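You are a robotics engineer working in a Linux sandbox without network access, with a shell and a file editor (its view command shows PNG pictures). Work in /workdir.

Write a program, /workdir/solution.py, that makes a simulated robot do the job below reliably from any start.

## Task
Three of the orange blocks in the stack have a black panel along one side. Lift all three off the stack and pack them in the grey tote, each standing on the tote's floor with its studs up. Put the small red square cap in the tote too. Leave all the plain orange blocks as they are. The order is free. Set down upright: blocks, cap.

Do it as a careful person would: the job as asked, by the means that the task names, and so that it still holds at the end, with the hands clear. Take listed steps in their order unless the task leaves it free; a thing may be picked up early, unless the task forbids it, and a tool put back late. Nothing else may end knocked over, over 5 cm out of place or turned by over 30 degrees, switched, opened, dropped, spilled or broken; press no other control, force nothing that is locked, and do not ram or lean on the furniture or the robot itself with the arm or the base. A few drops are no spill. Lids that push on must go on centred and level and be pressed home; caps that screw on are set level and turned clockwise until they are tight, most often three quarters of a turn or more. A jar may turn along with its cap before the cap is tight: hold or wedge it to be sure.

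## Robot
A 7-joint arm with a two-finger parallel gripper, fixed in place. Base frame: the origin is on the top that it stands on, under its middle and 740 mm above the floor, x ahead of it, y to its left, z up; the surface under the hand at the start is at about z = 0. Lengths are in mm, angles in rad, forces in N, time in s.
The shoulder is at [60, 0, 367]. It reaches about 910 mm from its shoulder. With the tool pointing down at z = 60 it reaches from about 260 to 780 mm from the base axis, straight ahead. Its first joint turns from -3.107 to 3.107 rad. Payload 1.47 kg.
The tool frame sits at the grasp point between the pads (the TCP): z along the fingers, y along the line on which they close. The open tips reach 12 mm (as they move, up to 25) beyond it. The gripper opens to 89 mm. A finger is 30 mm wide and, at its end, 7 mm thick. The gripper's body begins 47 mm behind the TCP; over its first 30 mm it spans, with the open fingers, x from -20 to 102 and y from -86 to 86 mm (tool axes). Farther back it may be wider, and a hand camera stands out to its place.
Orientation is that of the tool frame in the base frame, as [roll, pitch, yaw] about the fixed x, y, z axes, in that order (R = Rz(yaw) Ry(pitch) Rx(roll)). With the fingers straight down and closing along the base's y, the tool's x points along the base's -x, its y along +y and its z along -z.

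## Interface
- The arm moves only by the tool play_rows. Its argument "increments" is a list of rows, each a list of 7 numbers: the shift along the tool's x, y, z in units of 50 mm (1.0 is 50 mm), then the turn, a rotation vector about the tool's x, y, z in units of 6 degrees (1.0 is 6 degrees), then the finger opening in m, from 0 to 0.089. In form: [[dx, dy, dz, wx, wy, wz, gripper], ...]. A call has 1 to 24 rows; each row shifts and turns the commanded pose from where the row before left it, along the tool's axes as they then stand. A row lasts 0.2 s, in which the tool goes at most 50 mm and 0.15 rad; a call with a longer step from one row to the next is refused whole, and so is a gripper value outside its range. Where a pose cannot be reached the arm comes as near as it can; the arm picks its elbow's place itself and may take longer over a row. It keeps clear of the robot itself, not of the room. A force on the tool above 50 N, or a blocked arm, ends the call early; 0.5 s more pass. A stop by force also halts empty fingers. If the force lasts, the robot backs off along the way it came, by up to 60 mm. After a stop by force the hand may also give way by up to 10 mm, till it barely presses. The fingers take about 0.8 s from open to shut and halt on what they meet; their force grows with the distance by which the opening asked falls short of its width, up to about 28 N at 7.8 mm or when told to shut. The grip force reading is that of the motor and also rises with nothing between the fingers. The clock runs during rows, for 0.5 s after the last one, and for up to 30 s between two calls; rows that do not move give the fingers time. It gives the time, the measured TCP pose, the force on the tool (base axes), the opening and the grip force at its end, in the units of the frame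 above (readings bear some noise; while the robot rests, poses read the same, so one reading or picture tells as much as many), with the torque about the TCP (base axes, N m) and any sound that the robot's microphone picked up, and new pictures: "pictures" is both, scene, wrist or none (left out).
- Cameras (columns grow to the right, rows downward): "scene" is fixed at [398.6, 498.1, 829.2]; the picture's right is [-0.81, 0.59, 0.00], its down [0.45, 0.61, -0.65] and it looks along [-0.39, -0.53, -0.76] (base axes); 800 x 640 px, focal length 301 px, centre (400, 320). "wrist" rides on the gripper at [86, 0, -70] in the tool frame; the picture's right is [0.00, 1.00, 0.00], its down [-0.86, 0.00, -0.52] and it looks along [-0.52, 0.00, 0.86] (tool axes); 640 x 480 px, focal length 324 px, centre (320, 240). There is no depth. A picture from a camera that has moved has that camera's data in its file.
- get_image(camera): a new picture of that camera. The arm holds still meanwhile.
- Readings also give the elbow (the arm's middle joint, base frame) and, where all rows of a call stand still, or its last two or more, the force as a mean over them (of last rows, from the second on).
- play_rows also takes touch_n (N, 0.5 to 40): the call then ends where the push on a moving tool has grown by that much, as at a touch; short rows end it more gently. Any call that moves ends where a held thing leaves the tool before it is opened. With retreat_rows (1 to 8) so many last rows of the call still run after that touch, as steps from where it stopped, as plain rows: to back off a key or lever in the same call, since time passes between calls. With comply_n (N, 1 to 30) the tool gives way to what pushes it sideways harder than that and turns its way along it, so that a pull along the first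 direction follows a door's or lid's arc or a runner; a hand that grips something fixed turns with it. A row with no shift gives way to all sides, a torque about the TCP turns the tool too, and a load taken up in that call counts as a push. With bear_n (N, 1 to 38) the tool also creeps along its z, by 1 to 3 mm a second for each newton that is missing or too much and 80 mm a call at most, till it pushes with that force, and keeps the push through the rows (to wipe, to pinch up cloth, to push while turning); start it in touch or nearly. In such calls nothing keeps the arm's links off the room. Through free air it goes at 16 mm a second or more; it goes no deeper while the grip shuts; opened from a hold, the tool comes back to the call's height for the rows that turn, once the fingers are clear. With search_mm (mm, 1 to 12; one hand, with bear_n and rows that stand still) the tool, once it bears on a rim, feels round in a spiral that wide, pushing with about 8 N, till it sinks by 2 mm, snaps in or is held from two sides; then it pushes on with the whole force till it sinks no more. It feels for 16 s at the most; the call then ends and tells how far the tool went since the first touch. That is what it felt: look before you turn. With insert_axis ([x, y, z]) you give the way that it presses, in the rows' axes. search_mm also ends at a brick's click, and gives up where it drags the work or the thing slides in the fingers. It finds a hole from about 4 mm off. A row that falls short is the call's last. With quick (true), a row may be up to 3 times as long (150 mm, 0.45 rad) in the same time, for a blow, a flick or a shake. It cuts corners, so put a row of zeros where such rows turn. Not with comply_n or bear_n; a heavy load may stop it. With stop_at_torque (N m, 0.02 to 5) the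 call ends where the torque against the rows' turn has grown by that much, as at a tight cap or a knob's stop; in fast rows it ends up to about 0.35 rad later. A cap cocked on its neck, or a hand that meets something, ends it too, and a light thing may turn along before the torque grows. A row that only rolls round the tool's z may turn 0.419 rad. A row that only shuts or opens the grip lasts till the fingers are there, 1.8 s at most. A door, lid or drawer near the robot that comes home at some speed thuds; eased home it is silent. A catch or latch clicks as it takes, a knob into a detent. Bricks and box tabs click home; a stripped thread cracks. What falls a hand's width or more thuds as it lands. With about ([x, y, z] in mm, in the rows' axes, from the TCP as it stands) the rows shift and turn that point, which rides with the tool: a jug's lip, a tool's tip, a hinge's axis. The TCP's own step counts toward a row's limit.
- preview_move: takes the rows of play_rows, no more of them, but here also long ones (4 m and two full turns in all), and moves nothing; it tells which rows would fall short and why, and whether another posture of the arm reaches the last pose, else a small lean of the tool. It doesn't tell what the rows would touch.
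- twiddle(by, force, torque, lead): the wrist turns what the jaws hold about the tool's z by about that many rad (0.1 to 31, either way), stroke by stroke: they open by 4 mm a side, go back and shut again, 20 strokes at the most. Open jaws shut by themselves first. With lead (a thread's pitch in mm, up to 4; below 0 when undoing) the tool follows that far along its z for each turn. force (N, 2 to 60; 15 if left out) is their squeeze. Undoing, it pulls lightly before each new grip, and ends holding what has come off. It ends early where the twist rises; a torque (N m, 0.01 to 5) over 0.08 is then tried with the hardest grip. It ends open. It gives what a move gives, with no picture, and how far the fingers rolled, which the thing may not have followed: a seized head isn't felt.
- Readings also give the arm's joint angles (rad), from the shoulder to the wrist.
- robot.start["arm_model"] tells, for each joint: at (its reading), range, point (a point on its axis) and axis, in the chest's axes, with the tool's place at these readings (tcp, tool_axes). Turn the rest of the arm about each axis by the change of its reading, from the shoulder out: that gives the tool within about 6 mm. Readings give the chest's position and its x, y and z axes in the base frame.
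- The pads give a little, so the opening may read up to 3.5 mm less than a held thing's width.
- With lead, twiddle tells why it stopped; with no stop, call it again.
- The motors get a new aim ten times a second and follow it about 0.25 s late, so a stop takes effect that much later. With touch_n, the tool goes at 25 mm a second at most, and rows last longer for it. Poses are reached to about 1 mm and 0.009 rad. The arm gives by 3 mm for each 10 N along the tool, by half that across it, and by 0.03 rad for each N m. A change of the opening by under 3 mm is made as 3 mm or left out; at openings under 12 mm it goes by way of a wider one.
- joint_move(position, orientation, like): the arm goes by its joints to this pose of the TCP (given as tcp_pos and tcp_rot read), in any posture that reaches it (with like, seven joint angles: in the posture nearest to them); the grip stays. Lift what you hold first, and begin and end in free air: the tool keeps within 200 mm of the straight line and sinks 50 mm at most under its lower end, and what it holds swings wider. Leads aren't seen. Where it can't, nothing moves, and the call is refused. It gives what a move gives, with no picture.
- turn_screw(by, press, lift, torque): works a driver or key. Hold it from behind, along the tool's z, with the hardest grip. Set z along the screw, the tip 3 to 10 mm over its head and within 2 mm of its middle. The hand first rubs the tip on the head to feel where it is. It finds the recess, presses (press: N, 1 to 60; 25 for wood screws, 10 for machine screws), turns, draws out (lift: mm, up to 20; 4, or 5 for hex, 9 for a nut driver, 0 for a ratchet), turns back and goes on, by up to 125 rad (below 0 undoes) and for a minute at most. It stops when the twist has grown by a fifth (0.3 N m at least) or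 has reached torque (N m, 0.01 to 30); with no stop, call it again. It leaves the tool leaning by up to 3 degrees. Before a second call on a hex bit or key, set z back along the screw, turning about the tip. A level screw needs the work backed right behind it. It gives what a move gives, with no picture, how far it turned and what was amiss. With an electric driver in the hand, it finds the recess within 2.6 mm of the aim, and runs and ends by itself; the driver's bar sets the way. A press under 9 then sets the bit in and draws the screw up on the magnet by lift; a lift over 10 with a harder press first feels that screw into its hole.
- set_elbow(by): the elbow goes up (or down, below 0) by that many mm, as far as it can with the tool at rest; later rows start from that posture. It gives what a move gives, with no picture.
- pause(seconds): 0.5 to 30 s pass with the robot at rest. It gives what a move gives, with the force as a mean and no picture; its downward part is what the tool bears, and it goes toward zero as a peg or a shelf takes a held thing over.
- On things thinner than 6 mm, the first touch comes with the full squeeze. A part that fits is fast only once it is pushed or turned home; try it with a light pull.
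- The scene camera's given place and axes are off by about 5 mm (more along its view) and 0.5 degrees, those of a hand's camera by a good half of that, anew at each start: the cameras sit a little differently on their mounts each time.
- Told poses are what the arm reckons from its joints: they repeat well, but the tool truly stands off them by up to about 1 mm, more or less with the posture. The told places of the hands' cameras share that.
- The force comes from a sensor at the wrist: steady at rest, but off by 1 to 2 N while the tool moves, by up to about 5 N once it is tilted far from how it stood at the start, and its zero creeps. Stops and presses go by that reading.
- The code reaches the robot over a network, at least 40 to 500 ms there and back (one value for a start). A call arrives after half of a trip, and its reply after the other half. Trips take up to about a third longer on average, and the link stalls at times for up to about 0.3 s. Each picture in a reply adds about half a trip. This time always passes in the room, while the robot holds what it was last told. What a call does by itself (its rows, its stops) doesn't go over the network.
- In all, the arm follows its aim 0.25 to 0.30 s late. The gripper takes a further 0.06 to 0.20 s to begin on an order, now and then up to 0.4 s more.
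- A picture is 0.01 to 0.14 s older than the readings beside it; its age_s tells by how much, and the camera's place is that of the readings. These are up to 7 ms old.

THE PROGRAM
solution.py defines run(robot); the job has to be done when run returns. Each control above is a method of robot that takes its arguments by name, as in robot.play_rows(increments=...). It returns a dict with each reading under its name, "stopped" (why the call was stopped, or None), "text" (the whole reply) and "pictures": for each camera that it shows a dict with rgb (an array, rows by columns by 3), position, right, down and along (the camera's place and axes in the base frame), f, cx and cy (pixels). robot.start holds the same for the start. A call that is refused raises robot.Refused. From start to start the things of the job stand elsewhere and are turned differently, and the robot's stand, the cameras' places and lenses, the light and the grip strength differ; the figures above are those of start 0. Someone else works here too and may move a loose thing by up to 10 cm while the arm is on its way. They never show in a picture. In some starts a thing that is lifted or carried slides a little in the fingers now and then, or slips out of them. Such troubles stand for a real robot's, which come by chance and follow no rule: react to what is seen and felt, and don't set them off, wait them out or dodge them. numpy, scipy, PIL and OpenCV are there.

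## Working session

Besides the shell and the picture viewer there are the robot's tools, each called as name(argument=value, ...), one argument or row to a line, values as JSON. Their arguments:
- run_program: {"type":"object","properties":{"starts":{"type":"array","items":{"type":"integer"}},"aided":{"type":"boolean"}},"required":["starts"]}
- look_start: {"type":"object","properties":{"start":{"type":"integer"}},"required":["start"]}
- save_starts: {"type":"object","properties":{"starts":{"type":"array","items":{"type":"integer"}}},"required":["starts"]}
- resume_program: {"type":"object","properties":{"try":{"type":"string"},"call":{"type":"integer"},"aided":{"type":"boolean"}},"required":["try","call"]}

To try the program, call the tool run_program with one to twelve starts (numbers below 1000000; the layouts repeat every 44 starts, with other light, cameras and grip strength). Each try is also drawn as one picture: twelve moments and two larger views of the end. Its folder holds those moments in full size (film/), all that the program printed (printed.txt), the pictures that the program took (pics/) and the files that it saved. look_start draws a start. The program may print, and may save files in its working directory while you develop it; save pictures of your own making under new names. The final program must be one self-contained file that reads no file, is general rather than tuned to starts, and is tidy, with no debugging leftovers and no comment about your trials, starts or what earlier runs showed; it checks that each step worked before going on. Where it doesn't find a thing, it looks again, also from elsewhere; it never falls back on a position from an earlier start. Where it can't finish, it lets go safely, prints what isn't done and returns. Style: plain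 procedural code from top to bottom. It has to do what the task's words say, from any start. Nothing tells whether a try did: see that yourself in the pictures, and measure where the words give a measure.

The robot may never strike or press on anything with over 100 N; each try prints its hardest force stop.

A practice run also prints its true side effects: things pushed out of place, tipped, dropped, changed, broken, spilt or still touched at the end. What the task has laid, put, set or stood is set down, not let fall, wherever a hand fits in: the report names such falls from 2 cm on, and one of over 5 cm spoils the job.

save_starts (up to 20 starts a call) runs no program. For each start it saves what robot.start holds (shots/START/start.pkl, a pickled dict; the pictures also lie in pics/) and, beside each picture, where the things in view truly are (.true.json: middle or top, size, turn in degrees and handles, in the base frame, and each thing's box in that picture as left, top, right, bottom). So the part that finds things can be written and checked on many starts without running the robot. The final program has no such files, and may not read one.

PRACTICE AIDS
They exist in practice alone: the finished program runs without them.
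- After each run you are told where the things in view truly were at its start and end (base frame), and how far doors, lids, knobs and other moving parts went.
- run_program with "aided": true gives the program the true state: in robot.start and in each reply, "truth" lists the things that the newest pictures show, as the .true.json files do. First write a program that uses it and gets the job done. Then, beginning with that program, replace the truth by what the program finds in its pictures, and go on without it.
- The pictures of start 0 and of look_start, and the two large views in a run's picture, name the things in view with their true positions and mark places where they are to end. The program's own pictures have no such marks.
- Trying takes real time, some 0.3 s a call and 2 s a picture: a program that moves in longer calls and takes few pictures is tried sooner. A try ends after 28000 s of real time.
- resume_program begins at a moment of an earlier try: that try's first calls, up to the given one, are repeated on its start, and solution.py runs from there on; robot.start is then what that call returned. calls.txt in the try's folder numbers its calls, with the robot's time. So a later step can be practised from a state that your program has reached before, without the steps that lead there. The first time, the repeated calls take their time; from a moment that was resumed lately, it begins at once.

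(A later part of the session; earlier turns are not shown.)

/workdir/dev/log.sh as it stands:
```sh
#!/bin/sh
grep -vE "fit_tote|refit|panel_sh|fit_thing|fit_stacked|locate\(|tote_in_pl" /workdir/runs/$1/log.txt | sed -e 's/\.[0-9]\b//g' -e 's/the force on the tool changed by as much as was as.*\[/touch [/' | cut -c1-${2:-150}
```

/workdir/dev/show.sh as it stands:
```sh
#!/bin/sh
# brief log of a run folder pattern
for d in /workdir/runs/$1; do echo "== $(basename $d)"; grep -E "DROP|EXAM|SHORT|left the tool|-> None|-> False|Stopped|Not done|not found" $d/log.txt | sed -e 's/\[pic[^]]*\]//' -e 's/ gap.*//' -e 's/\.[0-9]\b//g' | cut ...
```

run_program(
  starts=[49,50,51,52,53,54,55,56,57,58],
  aided=true,
)

```text
start 49: the program ran to its end; ended at 250 s after 99 calls; force stops 0; side effects: none; picture: runs/031_start49/film.png
truly, at the start (base frame, mm): star block middle [807.0, -333.0, 222.0], turned 87.0 degrees; crate top [503.0, 358.0, 4.0], turned -77.0 degrees; star block middle [602.0, -323.0, 222.0], turned 87.0 degrees; star block middle [598.0, -426.0, 222.0], turned 87.0 degrees; cap marker middle [278.0, -35.0, 47.0], turned -59.0 degrees
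truly, at the end (base frame, mm): star block middle [469.0, 471.0, 68.0], turned -78.0 degrees; crate top [503.0, 358.0, 4.0], turned -77.0 degrees; star block middle [453.0, 286.0, 68.0], turned 12.0 degrees; star block middle [576.0, 314.0, 68.0], turned 13.0 degrees; cap marker middle [566.0, 365.0, 153.0], turned -167.0 degrees; grey tote middle [503.0, 358.0, 90.0], turned -77.0 degrees
truly, parts that move: match timer power switch turns from -10 (shut) to 10 (open) degrees: -10 at the start, -10 to -10 on the way, -10 at the end

start 50: the program ran to its end; ended at 243 s after 93 calls; force stops 0; side effects: none; picture: runs/031_start50/film.png
truly, at the start (base frame, mm): star block middle [144.0, 583.0, 222.0], turned -93.0 degrees; crate top [434.0, 93.0, 4.0], turned 105.0 degrees; star block middle [348.0, 573.0, 222.0], turned -93.0 degrees; star block middle [353.0, 676.0, 222.0], turned -93.0 degrees; cap marker middle [779.0, 375.0, 47.0], turned 149.0 degrees; block middle [147.0, 686.0, 222.0], turned -93.0 degrees; block middle [143.0, 583.0, 121.0], turned -93.0 degrees; block middle [348.0, 573.0, 121.0], turned -93.0 degrees
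truly, at the end (base frame, mm): star block middle [395.0, 203.0, 68.0], turned 105.0 degrees; star block middle [454.0, -22.0, 68.0], turned -75.0 degrees; star block middle [425.0, 92.0, 68.0], turned -75.0 degrees; cap marker middle [474.0, 104.0, 153.0], turned -165.0 degrees; grey tote middle [434.0, 93.0, 90.0], turned 105.0 degrees

start 51: the program ran to its end; ended at 222 s after 94 calls; force stops 0; side effects: none; picture: runs/031_start51/film.png
truly, at the start (base frame, mm): star block middle [683.0, 456.0, 222.0], turned 177.0 degrees; crate top [254.0, 390.0, 4.0], turned 135.0 degrees; star block middle [673.0, 252.0, 222.0], turned 177.0 degrees; star block middle [776.0, 247.0, 222.0], turned 177.0 degrees; cap marker middle [473.0, -283.0, 47.0], turned -80.0 degrees; grey tote middle [254.0, 390.0, 90.0], turned 135.0 degrees; block middle [673.0, 252.0, 121.0], turned 177.0 degrees
truly, at the end (base frame, mm): star block middle [345.0, 313.0, 68.0], turned 135.0 degrees; star block middle [248.0, 384.0, 68.0], turned -45.0 degrees; star block middle [165.0, 468.0, 68.0], turned -44.0 degrees; cap marker middle [200.0, 505.0, 153.0], turned 135.0 degrees; grey tote middle [254.0, 390.0, 90.0], turned 135.0 degrees

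start 52: the program ran to its end; ended at 297 s after 131 calls; force stops 0; side effects: none; picture: runs/031_start52/film.png
truly, at the start (base frame, mm): star block middle [807.0, -333.0, 222.0], turned 87.0 degrees; crate top [586.0, 216.0, 4.0], turned -1.0 degrees; star block middle [602.0, -323.0, 222.0], turned 87.0 degrees; star block middle [598.0, -426.0, 222.0], turned 87.0 degrees; cap marker middle [251.0, -89.0, 47.0], turned 105.0 degrees; block middle [603.0, -323.0, 121.0], turned 87.0 degrees
truly, at the end (base frame, mm): star block middle [648.0, 155.0, 68.0], turned 89.0 degrees; crate top [586.0, 216.0, 4.0], turned -1.0 degrees; star block middle [473.0, 209.0, 68.0], turned -1.0 degrees; star block middle [650.0, 277.0, 68.0], turned 89.0 degrees; cap marker middle [599.0, 280.0, 153.0], turned -1.0 degrees; grey tote middle [586.0, 216.0, 90.0], turned -1.0 degrees

start 53: the program ran to its end; ended at 465 s after 179 calls; force stops 0; side effects: none; picture: runs/031_start53/film.png
truly, at the start (base frame, mm): star block middle [807.0, -333.0, 222.0], turned 87.0 degrees; crate top [668.0, 101.0, 4.0], turned -38.0 degrees; star block middle [602.0, -323.0, 222.0], turned 87.0 degrees; star block middle [598.0, -426.0, 222.0], turned 87.0 degrees; cap marker middle [277.0, -367.0, 47.0], turned -143.0 degrees; block middle [593.0, -529.0, 222.0], turned 87.0 degrees; block middle [603.0, -323.0, 121.0], turned 87.0 degrees; block middle [598.0, -426.0, 121.0], turned 87.0 degrees
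truly, at the end (base frame, mm): star block middle [657.0, 189.0, 68.0], turned -127.0 degrees; crate top [668.0, 101.0, 4.0], turned -38.0 degrees; star block middle [764.0, 42.0, 68.0], turned 143.0 degrees; star block middle [581.0, 92.0, 68.0], turned -128.0 degrees; cap marker middle [622.0, 61.0, 153.0], turned 52.0 degrees; grey tote middle [668.0, 101.0, 90.0], turned -38.0 degrees

start 54: the program ran to its end; ended at 257 s after 92 calls; force stops 0; side effects: none; picture: runs/031_start54/film.png
truly, at the start (base frame, mm): star block middle [594.0, 123.0, 222.0], turned 132.0 degrees; crate top [245.0, 432.0, 4.0], turned 179.0 degrees; star block middle [442.0, -15.0, 222.0], turned 132.0 degrees; star block middle [512.0, -91.0, 222.0], turned 132.0 degrees; cap marker middle [211.0, -293.0, 47.0], turned 138.0 degrees; block middle [442.0, -14.0, 121.0], turned 132.0 degrees; block middle [581.0, -167.0, 222.0], turned 132.0 degrees; block middle [664.0, 47.0, 222.0], turned 132.0 degrees; block middle [594.0, 123.0, 121.0], turned 132.0 degrees; block middle [733.0, -29.0, 222.0], turned 132.0 degrees
truly, at the end (base frame, mm): star block middle [356.0, 419.0, 68.0], turned 178.0 degrees; crate top [245.0, 432.0, 4.0], turned 179.0 degrees; star block middle [184.0, 496.0, 68.0], turned 89.0 degrees; star block middle [183.0, 370.0, 68.0], turned -91.0 degrees; cap marker middle [234.0, 368.0, 153.0], turned -91.0 degrees; grey tote middle [245.0, 432.0, 90.0], turned 179.0 degrees

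start 55: the program ran to its end; ended at 371 s after 146 calls; force stops 0; side effects: none; picture: runs/031_start55/film.png
truly, at the start (base frame, mm): star block middle [806.0, -19.0, 222.0], turned 132.0 degrees; crate top [399.0, 242.0, 4.0], turned -158.0 degrees; star block middle [654.0, -156.0, 222.0], turned 132.0 degrees; star block middle [724.0, -232.0, 222.0], turned 132.0 degrees; cap marker middle [242.0, -320.0, 47.0], turned -100.0 degrees; block middle [654.0, -156.0, 121.0], turned 132.0 degrees; block middle [724.0, -233.0, 121.0], turned 132.0 degrees
truly, at the end (base frame, mm): star block middle [298.0, 193.0, 68.0], turned 22.0 degrees; crate top [399.0, 242.0, 4.0], turned -158.0 degrees; star block middle [435.0, 325.0, 68.0], turned 112.0 degrees; star block middle [482.0, 207.0, 68.0], turned 112.0 degrees; cap marker middle [436.0, 188.0, 153.0], turned 22.0 degrees; grey tote middle [399.0, 242.0, 90.0], turned -158.0 degrees

start 56: the program ran to its end; ended at 1542 s after 848 calls; force stops 0; side effects: star blockf2 tipped; star blockb2 tipped; star blockf2 was dropped, not set down; star blockb2 was dropped, not set down; star block was let fall 21 cm into its place; picture: runs/031_start56/film.png
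truly, at the start (base frame, mm): star block middle [707.0, -333.0, 222.0], turned 87.0 degrees; crate top [421.0, 102.0, 4.0], turned 147.0 degrees; star block middle [502.0, -323.0, 222.0], turned 87.0 degrees; star block middle [498.0, -426.0, 222.0], turned 87.0 degrees; cap marker middle [257.0, -290.0, 47.0], turned 97.0 degrees; block middle [503.0, -323.0, 121.0], turned 87.0 degrees; block middle [493.0, -529.0, 222.0], turned 87.0 degrees; block middle [498.0, -426.0, 121.0], turned 87.0 degrees; block middle [703.0, -436.0, 222.0], turned 87.0 degrees; block middle [492.0, -529.0, 121.0], turned 87.0 degrees; block middle [488.0, -632.0, 222.0], turned 87.0 degrees
truly, at the end (base frame, mm): star block middle [322.0, 181.0, 105.0], turned 167.0 degrees; star block middle [443.0, 60.0, 55.0], turned -44.0 degrees; star block middle [497.0, -426.0, 222.0], turned 88.0 degrees; cap marker middle [257.0, -290.0, 47.0], turned 97.0 degrees; grey tote middle [416.0, 110.0, 90.0], turned 149.0 degrees

start 57: the program ran to its end; ended at 240 s after 93 calls; force stops 0; side effects: none; picture: runs/031_start57/film.png
truly, at the start (base frame, mm): star block middle [807.0, -333.0, 222.0], turned 87.0 degrees; crate top [542.0, 118.0, 4.0], turned 12.0 degrees; star block middle [602.0, -323.0, 222.0], turned 87.0 degrees; star block middle [598.0, -426.0, 222.0], turned 87.0 degrees; cap marker middle [234.0, -418.0, 47.0], turned 171.0 degrees; block middle [593.0, -529.0, 222.0], turned 87.0 degrees
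truly, at the end (base frame, mm): star block middle [620.0, 69.0, 68.0], turned 102.0 degrees; crate top [542.0, 118.0, 4.0], turned 12.0 degrees; star block middle [437.0, 85.0, 68.0], turned 12.0 degrees; star block middle [591.0, 191.0, 68.0], turned 102.0 degrees; cap marker middle [542.0, 178.0, 153.0], turned -78.0 degrees; grey tote middle [542.0, 118.0, 90.0], turned 12.0 degrees

start 58: the program ran to its end; ended at 300 s after 113 calls; force stops 0; side effects: none; picture: runs/031_start58/film.png
truly, at the start (base frame, mm): star block middle [144.0, 583.0, 222.0], turned -93.0 degrees; crate top [452.0, 123.0, 4.0], turned -21.0 degrees; star block middle [348.0, 573.0, 222.0], turned -93.0 degrees; star block middle [353.0, 676.0, 222.0], turned -93.0 degrees; cap marker middle [833.0, 272.0, 47.0], turned 12.0 degrees; block middle [147.0, 686.0, 222.0], turned -93.0 degrees; block middle [143.0, 583.0, 121.0], turned -93.0 degrees; block middle [348.0, 573.0, 121.0], turned -93.0 degrees; block middle [152.0, 789.0, 222.0], turned -93.0 degrees; block middle [357.0, 779.0, 222.0], turned -93.0 degrees
truly, at the end (base frame, mm): star block middle [346.0, 157.0, 68.0], turned 158.0 degrees; crate top [452.0, 123.0, 4.0], turned -21.0 degrees; star block middle [535.0, 159.0, 68.0], turned 68.0 degrees; star block middle [488.0, 42.0, 68.0], turned 68.0 degrees; cap marker middle [536.0, 25.0, 153.0], turned 69.0 degrees; grey tote middle [452.0, 123.0, 90.0], turned -21.0 degrees
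```

```bash
cd /workdir/dev; sed -i 's/|END|/|/' show.sh; ./show.sh '031*' 130
```

```text
== 031_start49
== 031_start50
== 031_start51
== 031_start52
   STOP 30 [742, -81, 357] 0 [0, -0, 0] stopped in row 12: the held thing left the tool; the commanded pose is ['heard: thud']
   SHORT 30 <742 -81 357 h-98 t135> goal <594 162 348 h-97 t136> [ 0.12   0.794  0.016  0.981 -0.801  1.452  1.922]
   EXAM block [ 765 -150   50. ] got [ 809 -138   62. ] 0 true ([809, -139, 64], 0)
   STOP 88 [547, -423, 352] 0 [0, -0, -0] stopped in row 6: the held thing left the tool; the commanded pose is  []
   SHORT 88 <547 -423 352 h-92 t180> goal <547 -422 353 h-92 t180> [-0.686  0.653 -0.054  1.051  0.038  1.436  0.887]
== 031_start53
212 c83 grasp( cap:standing<276 -367 94 h37 t0> <-0 -39 -15 h180 t180>) -> False
218 c87 refit( cap:standing<276 -367 94 h37 t0> <276 -367 94 h37 t0>) -> None
   EXAM cap [ 276 -287   50. ] got [ 276 -287   45] 0 true ([276, -287, 47], 0)
   STOP 113 [300, -317, 173] 0 [0, 0, -0] stopped in row 9: the held thing left the tool; the commanded pose is  []
   SHORT 113 <300 -317 173 h-141 t180> goal <300 -318 306 h-142 t180> [-0.899  0.037 -0.024  2.501 -0.002  0    1.557]
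   EXAM cap [ 276 -287.    50. ] got [ 275 -288   46] 0 true ([275, -288, 47], 0)
   STOP 140 [300, -318, 302] 0 [-0, 0, 0] stopped in row 20: the held thing left the tool; the commanded pose is ['heard: thud']
   SHORT 140 <300 -318 302 h-141 t180> goal <300 -318 306 h-141 t180> [-0.885 -0.208 -0.038  2.334 -0.01   1.014  1.56 ]
   EXAM cap [ 276 -288.    50. ] got [ 275 -289   46] 0 true ([275, -289, 47], 0)
== 031_start54
== 031_start55
   STOP 80 [237, -357, 231] 0 [0, -0, -0] stopped in row 14: the held thing left the tool; the commanded pose is ['heard: thud']
   SHORT 80 <237 -357 231 h169 t180> goal <236 -357 306 h169 t180> [-1.04  -0.094 -0.072  2.443 -0.007  0.791  2.213]
   EXAM cap [ 244. -319.   50.] got [ 241 -317   46] 0 true ([241, -318, 47], 0)
   STOP 107 [234, -356, 152] 0 [0, -0, 0] stopped in row 7: the held thing left the tool; the commanded pose is  []
   SHORT 107 <234 -356 152 h169 t180> goal <234 -355 306 h169 t180> [-1.07   0.087 -0.044  2.52   0.003  0.527  2.203]
   EXAM cap [ 241 -317   50. ] got [ 241 -316   46] 0 true ([240, -318, 47], 0)
== 031_start56
   STOP 28 [660, -221, 356] 0 [-0, 0, -0] stopped in row 5: the held thing left the tool; the commanded pose is  ['heard: thud']
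   SHORT 28 <660 -221 356 h87 t165> goal <393 39 343 h57 t165> [-0.307  0.534  0.061  1.262 -0.298  1.293 -1.717]
   EXAM block [ 821 -188   50. ] got [ 789 -188   51. ] 90 true ([790, -187, 51], 90)
   SHORT 50 <653 -82 225 h-90 t147> goal <649 -77 222 h-89 t147> [-0.557  0.675  0.305  1.478  0.394  1.189  1.11 ]
   SHORT 51 <651 -77 376 h-89 t147> goal <653 -82 380 h-90 t147> [-0.543  0.588  0.305  1.19   0.386  1.553  1.258]
   STOP 64 [406, 147, 589] 8 [-0, 1, -0] the held thing left the tool; the commanded pose is now the measured o ['heard: thud']
   EXAM block [368.  126 150. ] got None False true ([360, 120, 105], 90)
   EXAM block [458.  216 200. ] got None False true ([360, 120, 105], 90)
   EXAM block [370. 120. 100.] got None False true ([360, 120, 105], 90)
   EXAM block [458.  216 200. ] got None False true ([360, 120, 105], 90)
278 c141 locate( block:fallen<411 208 571 h98 t69>) -> False
   EXAM block [368.  126 150. ] got None False true ([360, 120, 105], 90)
   EXAM block [458.  216 200. ] got None False true ([360, 120, 105], 90)
   EXAM block [370. 120. 100.] got None False true ([360, 120, 105], 90)
   EXAM block [458.  216 200. ] got None False true ([360, 120, 105], 90)
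409 c213 locate( block:fallen<411 208 571 h98 t69>) -> False
   EXAM block [368.  126 150. ] got None False true ([360, 120, 105], 90)
   EXAM block [458.  216 200. ] got None False true ([360, 120, 105], 90)
   EXAM block [370. 120. 100.] got None False true ([360, 120, 105], 90)
   EXAM block [458.  216 200. ] got None False true ([360, 120, 105], 90)
535 c285 locate( block:fallen<411 208 571 h98 t69>) -> False
   EXAM block [368.  126 150. ] got None False true ([360, 120, 105], 90)
   EXAM block [458.  216 200. ] got None False true ([360, 120, 105], 90)
   EXAM block [370. 120. 100.] got None False true ([360, 120, 105], 90)
   EXAM block [458.  216 200. ] got None False true ([360, 120, 105], 90)
661 c357 locate( block:fallen<411 208 571 h98 t69>) -> False
   EXAM block [368.  126 150. ] got None False true ([360, 120, 105], 90)
   EXAM block [458.  216 200. ] got None False true ([360, 120, 105], 90)
   EXAM block [370. 120. 100.] got None False true ([360, 120, 105], 90)
   EXAM block [458.  216 200. ] got None False true ([360, 120, 105], 90)
789 c429 locate( block:fallen<411 208 571 h98 t69>) -> False
   EXAM block [368.  126 150. ] got None False true ([360, 120, 105], 90)
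   EXAM block [458.  216 200. ] got None False true ([360, 120, 105], 90)
   EXAM block [370. 120. 100.] got None False true ([360, 120, 105], 90)
   EXAM block [458.  216 200. ] got None False true ([360, 120, 105], 90)
917 c501 locate( block:fallen<411 208 571 h98 t69>) -> False
   EXAM block [368.  126 150. ] got None False true ([360, 120, 105], 90)
   EXAM block [458.  216 200. ] got None False true ([360, 120, 105], 90)
   EXAM block [370. 120. 100.] got None False true ([360, 120, 105], 90)
   EXAM block [458.  216 200. ] got None False true ([360, 120, 105], 90)
1045 c573 locate( block:fallen<411 208 571 h98 t69>) -> False
   EXAM block [368.  126 150. ] got None False true ([360, 120, 105], 90)
   EXAM block [458.  216 200. ] got None False true ([360, 120, 105], 90)
   EXAM block [370. 120. 100.] got None False true ([360, 120, 105], 90)
   EXAM block [458.  216 200. ] got None False true ([360, 120, 105], 90)
1174 c645 locate( block:fallen<411 208 571 h98 t69>) -> False
   EXAM block [368.  126 150. ] got None False true ([360, 120, 105], 90)
   EXAM block [458.  216 200. ] got None False true ([360, 120, 105], 90)
   EXAM block [370. 120. 100.] got None False true ([360, 120, 105], 90)
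   EXAM block [458.  216 200. ] got None False true ([360, 120, 105], 90)
1304 c717 locate( block:fallen<411 208 571 h98 t69>) -> False
   EXAM block [368.  126 150. ] got None False true ([360, 120, 105], 90)
   EXAM block [458.  216 200. ] got None False true ([360, 120, 105], 90)
   EXAM block [370. 120. 100.] got None False true ([360, 120, 105], 90)
   EXAM block [458.  216 200. ] got None False true ([360, 120, 105], 90)
1431 c789 locate( block:fallen<411 208 571 h98 t69>) -> False
1472 c814 lower( block:stacked<499 -321 260 h-0 t0> <315 158 105 h58 t0> 15) -> False
   SHORT 824 <343 201 347 h-31 t179> goal <341 202 340 h-31 t180> [ 0.457 -0.442  0.145  2.403  0.059  1.169  1.121]
   SHORT 825 <342 201 501 h-31 t180> goal <343 201 510 h-31 t179> [ 0.466 -0.412  0.115  1.937  0.042  1.614  1.129]
   SHORT 834 <341 203 348 h-31 t180> goal <340 203 340 h-31 t180> [ 0.463 -0.436  0.143  2.396  0.061  1.18   1.122]
   SHORT 835 <340 201 501 h-31 t180> goal <341 203 510 h-31 t180> [ 0.436 -0.414  0.138  1.937  0.054  1.62   1.117]
Stopped: there is no way to set the block down in its place
Not done: 3 of the panelled blocks not standing in the tote.
Not done: the cap is not standing in the tote.
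== 031_start57
== 031_start58
   STOP 27 [398, 570, 353] 0 [-0, 0, -0] stopped in row 6: the held thing left the tool; the commanded pose is  []
   SHORT 27 <398 570 353 h87 t180> goal <398 570 353 h87 t180> [ 1.004  0.763  0.066  0.866 -0.047  1.511 -0.473]
141 c55 grasp( block:stacked<121 583 260 h177 t0> <50 0 23 h-90 t180>) -> False
```

```bash
cd /workdir/dev; ./log.sh 031_start56 160 | head -22;  ./log.sh 031_start56 160 | tail -32 | head -18; echo; ./log.sh 031_start58 160 | grep -B4 -A3 "c55 grasp"; grep -E "fit_stacked" ../runs/031_start58/log.txt | cut -c1-120
```

```text
52 c22 plan_move(block:stacked<706 -332 260 h-2 t0>) -> [<-50 -4 26 h90 t165> <438 15 105 h-32 t0>] gap 88 [0.4s]
   SHUT 26 53
64 c26 grasp( block:stacked<706 -332 260 h-2 t0> <-50 -4 26 h90 t165>) -> True gap 53 [0.0s]
   STOP 28 [660, -221, 356] 0 [-0, 0, -0] stopped in row 5: the held thing left the tool; the commanded pose is  ['heard: thud']
   SHORT 28 <660 -221 356 h87 t165> goal <393 39 343 h57 t165> [-0.307  0.534  0.061  1.262 -0.298  1.293 -1.717]
   EXAM block [ 821 -188   50. ] got [ 789 -188   51. ] 90 true ([790, -187, 51], 90)
90 c44 plan_move(block:fallen<786 -150 51 h4 t90>) -> [<-50 -13 25 h-90 t120> <699 -76 113 h0 t27>] gap 88 [0.2s]
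   SHUT 48 54
114 c48 grasp( block:fallen<786 -150 51 h4 t90> <-50 -13 25 h-90 t120>) -> True gap 54 [0.0s]
   SHORT 50 <653 -82 225 h-90 t147> goal <649 -77 222 h-89 t147> [-0.557  0.675  0.305  1.478  0.394  1.189  1.11 ]
   SHORT 51 <651 -77 376 h-89 t147> goal <653 -82 380 h-90 t147> [-0.543  0.588  0.305  1.19   0.386  1.553  1.258]
   STOP 64 [406, 147, 589] 8 [-0, 1, -0] the held thing left the tool; the commanded pose is now the measured o ['heard: thud']
146 c69 plan_move(block:fallen<411 208 571 h98 t69>) -> [<50 -7 27 h-90 t135> <675 -110 115 h120 t21>] gap 0 [0.3s]
   EXAM block [368.  126 150. ] got None False true ([360, 120, 105], 90)
   EXAM block [458.  216 200. ] got None False true ([360, 120, 105], 90)
   EXAM block [370. 120. 100.] got None False true ([360, 120, 105], 90)
   EXAM block [458.  216 200. ] got None False true ([360, 120, 105], 90)
   EXAM block [368.  126 150. ] got None False true ([360, 120, 105], 90)
   EXAM block [458.  216 200. ] got None False true ([360, 120, 105], 90)
   EXAM block [370. 120. 100.] got None False true ([360, 120, 105], 90)
   EXAM block [458.  216 200. ] got None False true ([360, 120, 105], 90)
   EXAM block [368.  126 150. ] got None False true ([360, 120, 105], 90)
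   EXAM block [458.  216 200. ] got None False true ([360, 120, 105], 90)
   EXAM block [370. 120. 100.] got None False true ([360, 120, 105], 90)
   EXAM block [458.  216 200. ] got None False true ([360, 120, 105], 90)
   EXAM block [368.  126 150. ] got None False true ([360, 120, 105], 90)
   EXAM block [458.  216 200. ] got None False true ([360, 120, 105], 90)
   EXAM block [370. 120. 100.] got None False true ([360, 120, 105], 90)
   EXAM block [458.  216 200. ] got None False true ([360, 120, 105], 90)
   EXAM block [368.  126 150. ] got None False true ([360, 120, 105], 90)
   EXAM block [458.  216 200. ] got None False true ([360, 120, 105], 90)
   EXAM block [370. 120. 100.] got None False true ([360, 120, 105], 90)
   EXAM block [458.  216 200. ] got None False true ([360, 120, 105], 90)
1436 c792 plan_move(block:stacked<499 -321 260 h-0 t0>) -> [<50 0 23 h-90 t180> <315 158 105 h58 t0>] gap 88 [0.3s]
   SHUT 796 53
1447 c796 grasp( block:stacked<499 -321 260 h-0 t0> <50 0 23 h-90 t180>) -> True gap 53 [0.0s]
   STOP 801 [341, 201, 343] 49 [0, 1, -0] stopped in row 1: touch []
   STOP 804 [345, 207, 344] 49 [0, 0, -0] stopped in row 2: touch []
   STOP 807 [338, 197, 343] 49 [-0, 0, -1] stopped in row 2: touch []
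   STOP 810 [336, 204, 344] 49 [-0, 0, -0] stopped in row 2: touch []

   STOP 40 [486, 177, 146] 48 [-0, 0, -1] stopped in row 11: touch []
110 c40 lower( block:stacked<351 574 260 h177 t0> <532 158 105 h-21 t0> 15) -> True gap 48 [0.0s]
127 c49 plan_move(block:stacked<121 583 260 h177 t0>) -> [<50 0 23 h-90 t180> <345 156 105 h68 t0>] gap 88 [0.1s]
   STOP 52 [71, 585, 303] 74 [-0, -0, 1] stopped in row 7: touch []
141 c55 grasp( block:stacked<121 583 260 h177 t0> <50 0 23 h-90 t180>) -> False gap 65 [0.0s]
146 c59 plan_move(block:stacked<139 583 260 h177 t0>) -> [<50 0 23 h-90 t180> <345 156 105 h68 t0>] gap 88 [0.1s]
   SHUT 63 53
158 c63 grasp( block:stacked<139 583 260 h177 t0> <50 0 23 h-90 t180>) -> True gap 53 [0.0s]
37 c18 fit_stacked(pic8 <344.9 571.8 260.6 h176.0 t0>) -> <348.5 573.2 260.6 h177.3 t0> gap 88.7 [0.0s]
54 c22 fit_stacked(pic10 <348.5 573.2 260.6 h177.3 t0>) -> <348.2 573.3 260.6 h177.3 t0> gap 88.7 [0.0s]
75 c31 fit_stacked(pic11 <348.2 573.3 260.6 h177.3 t0>) -> <351.7 574.5 260.6 h177.4 t0> gap 88.4 [0.0s]
127 c49 fit_stacked(pic14 <144.1 582.9 260.6 h177.3 t0>) -> <121.8 583.2 260.6 h177.7 t0> gap 88.7 [0.0s]
146 c59 fit_stacked(pic15 <121.8 583.2 260.6 h177.7 t0>) -> <139.7 583.4 260.6 h177.3 t0> gap 88.7 [0.0s]
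193 c77 fit_stacked(pic18 <353.4 676.3 260.6 h177.3 t0>) -> <353.2 676.2 260.6 h177.5 t0> gap 88.7 [0.0s]
```

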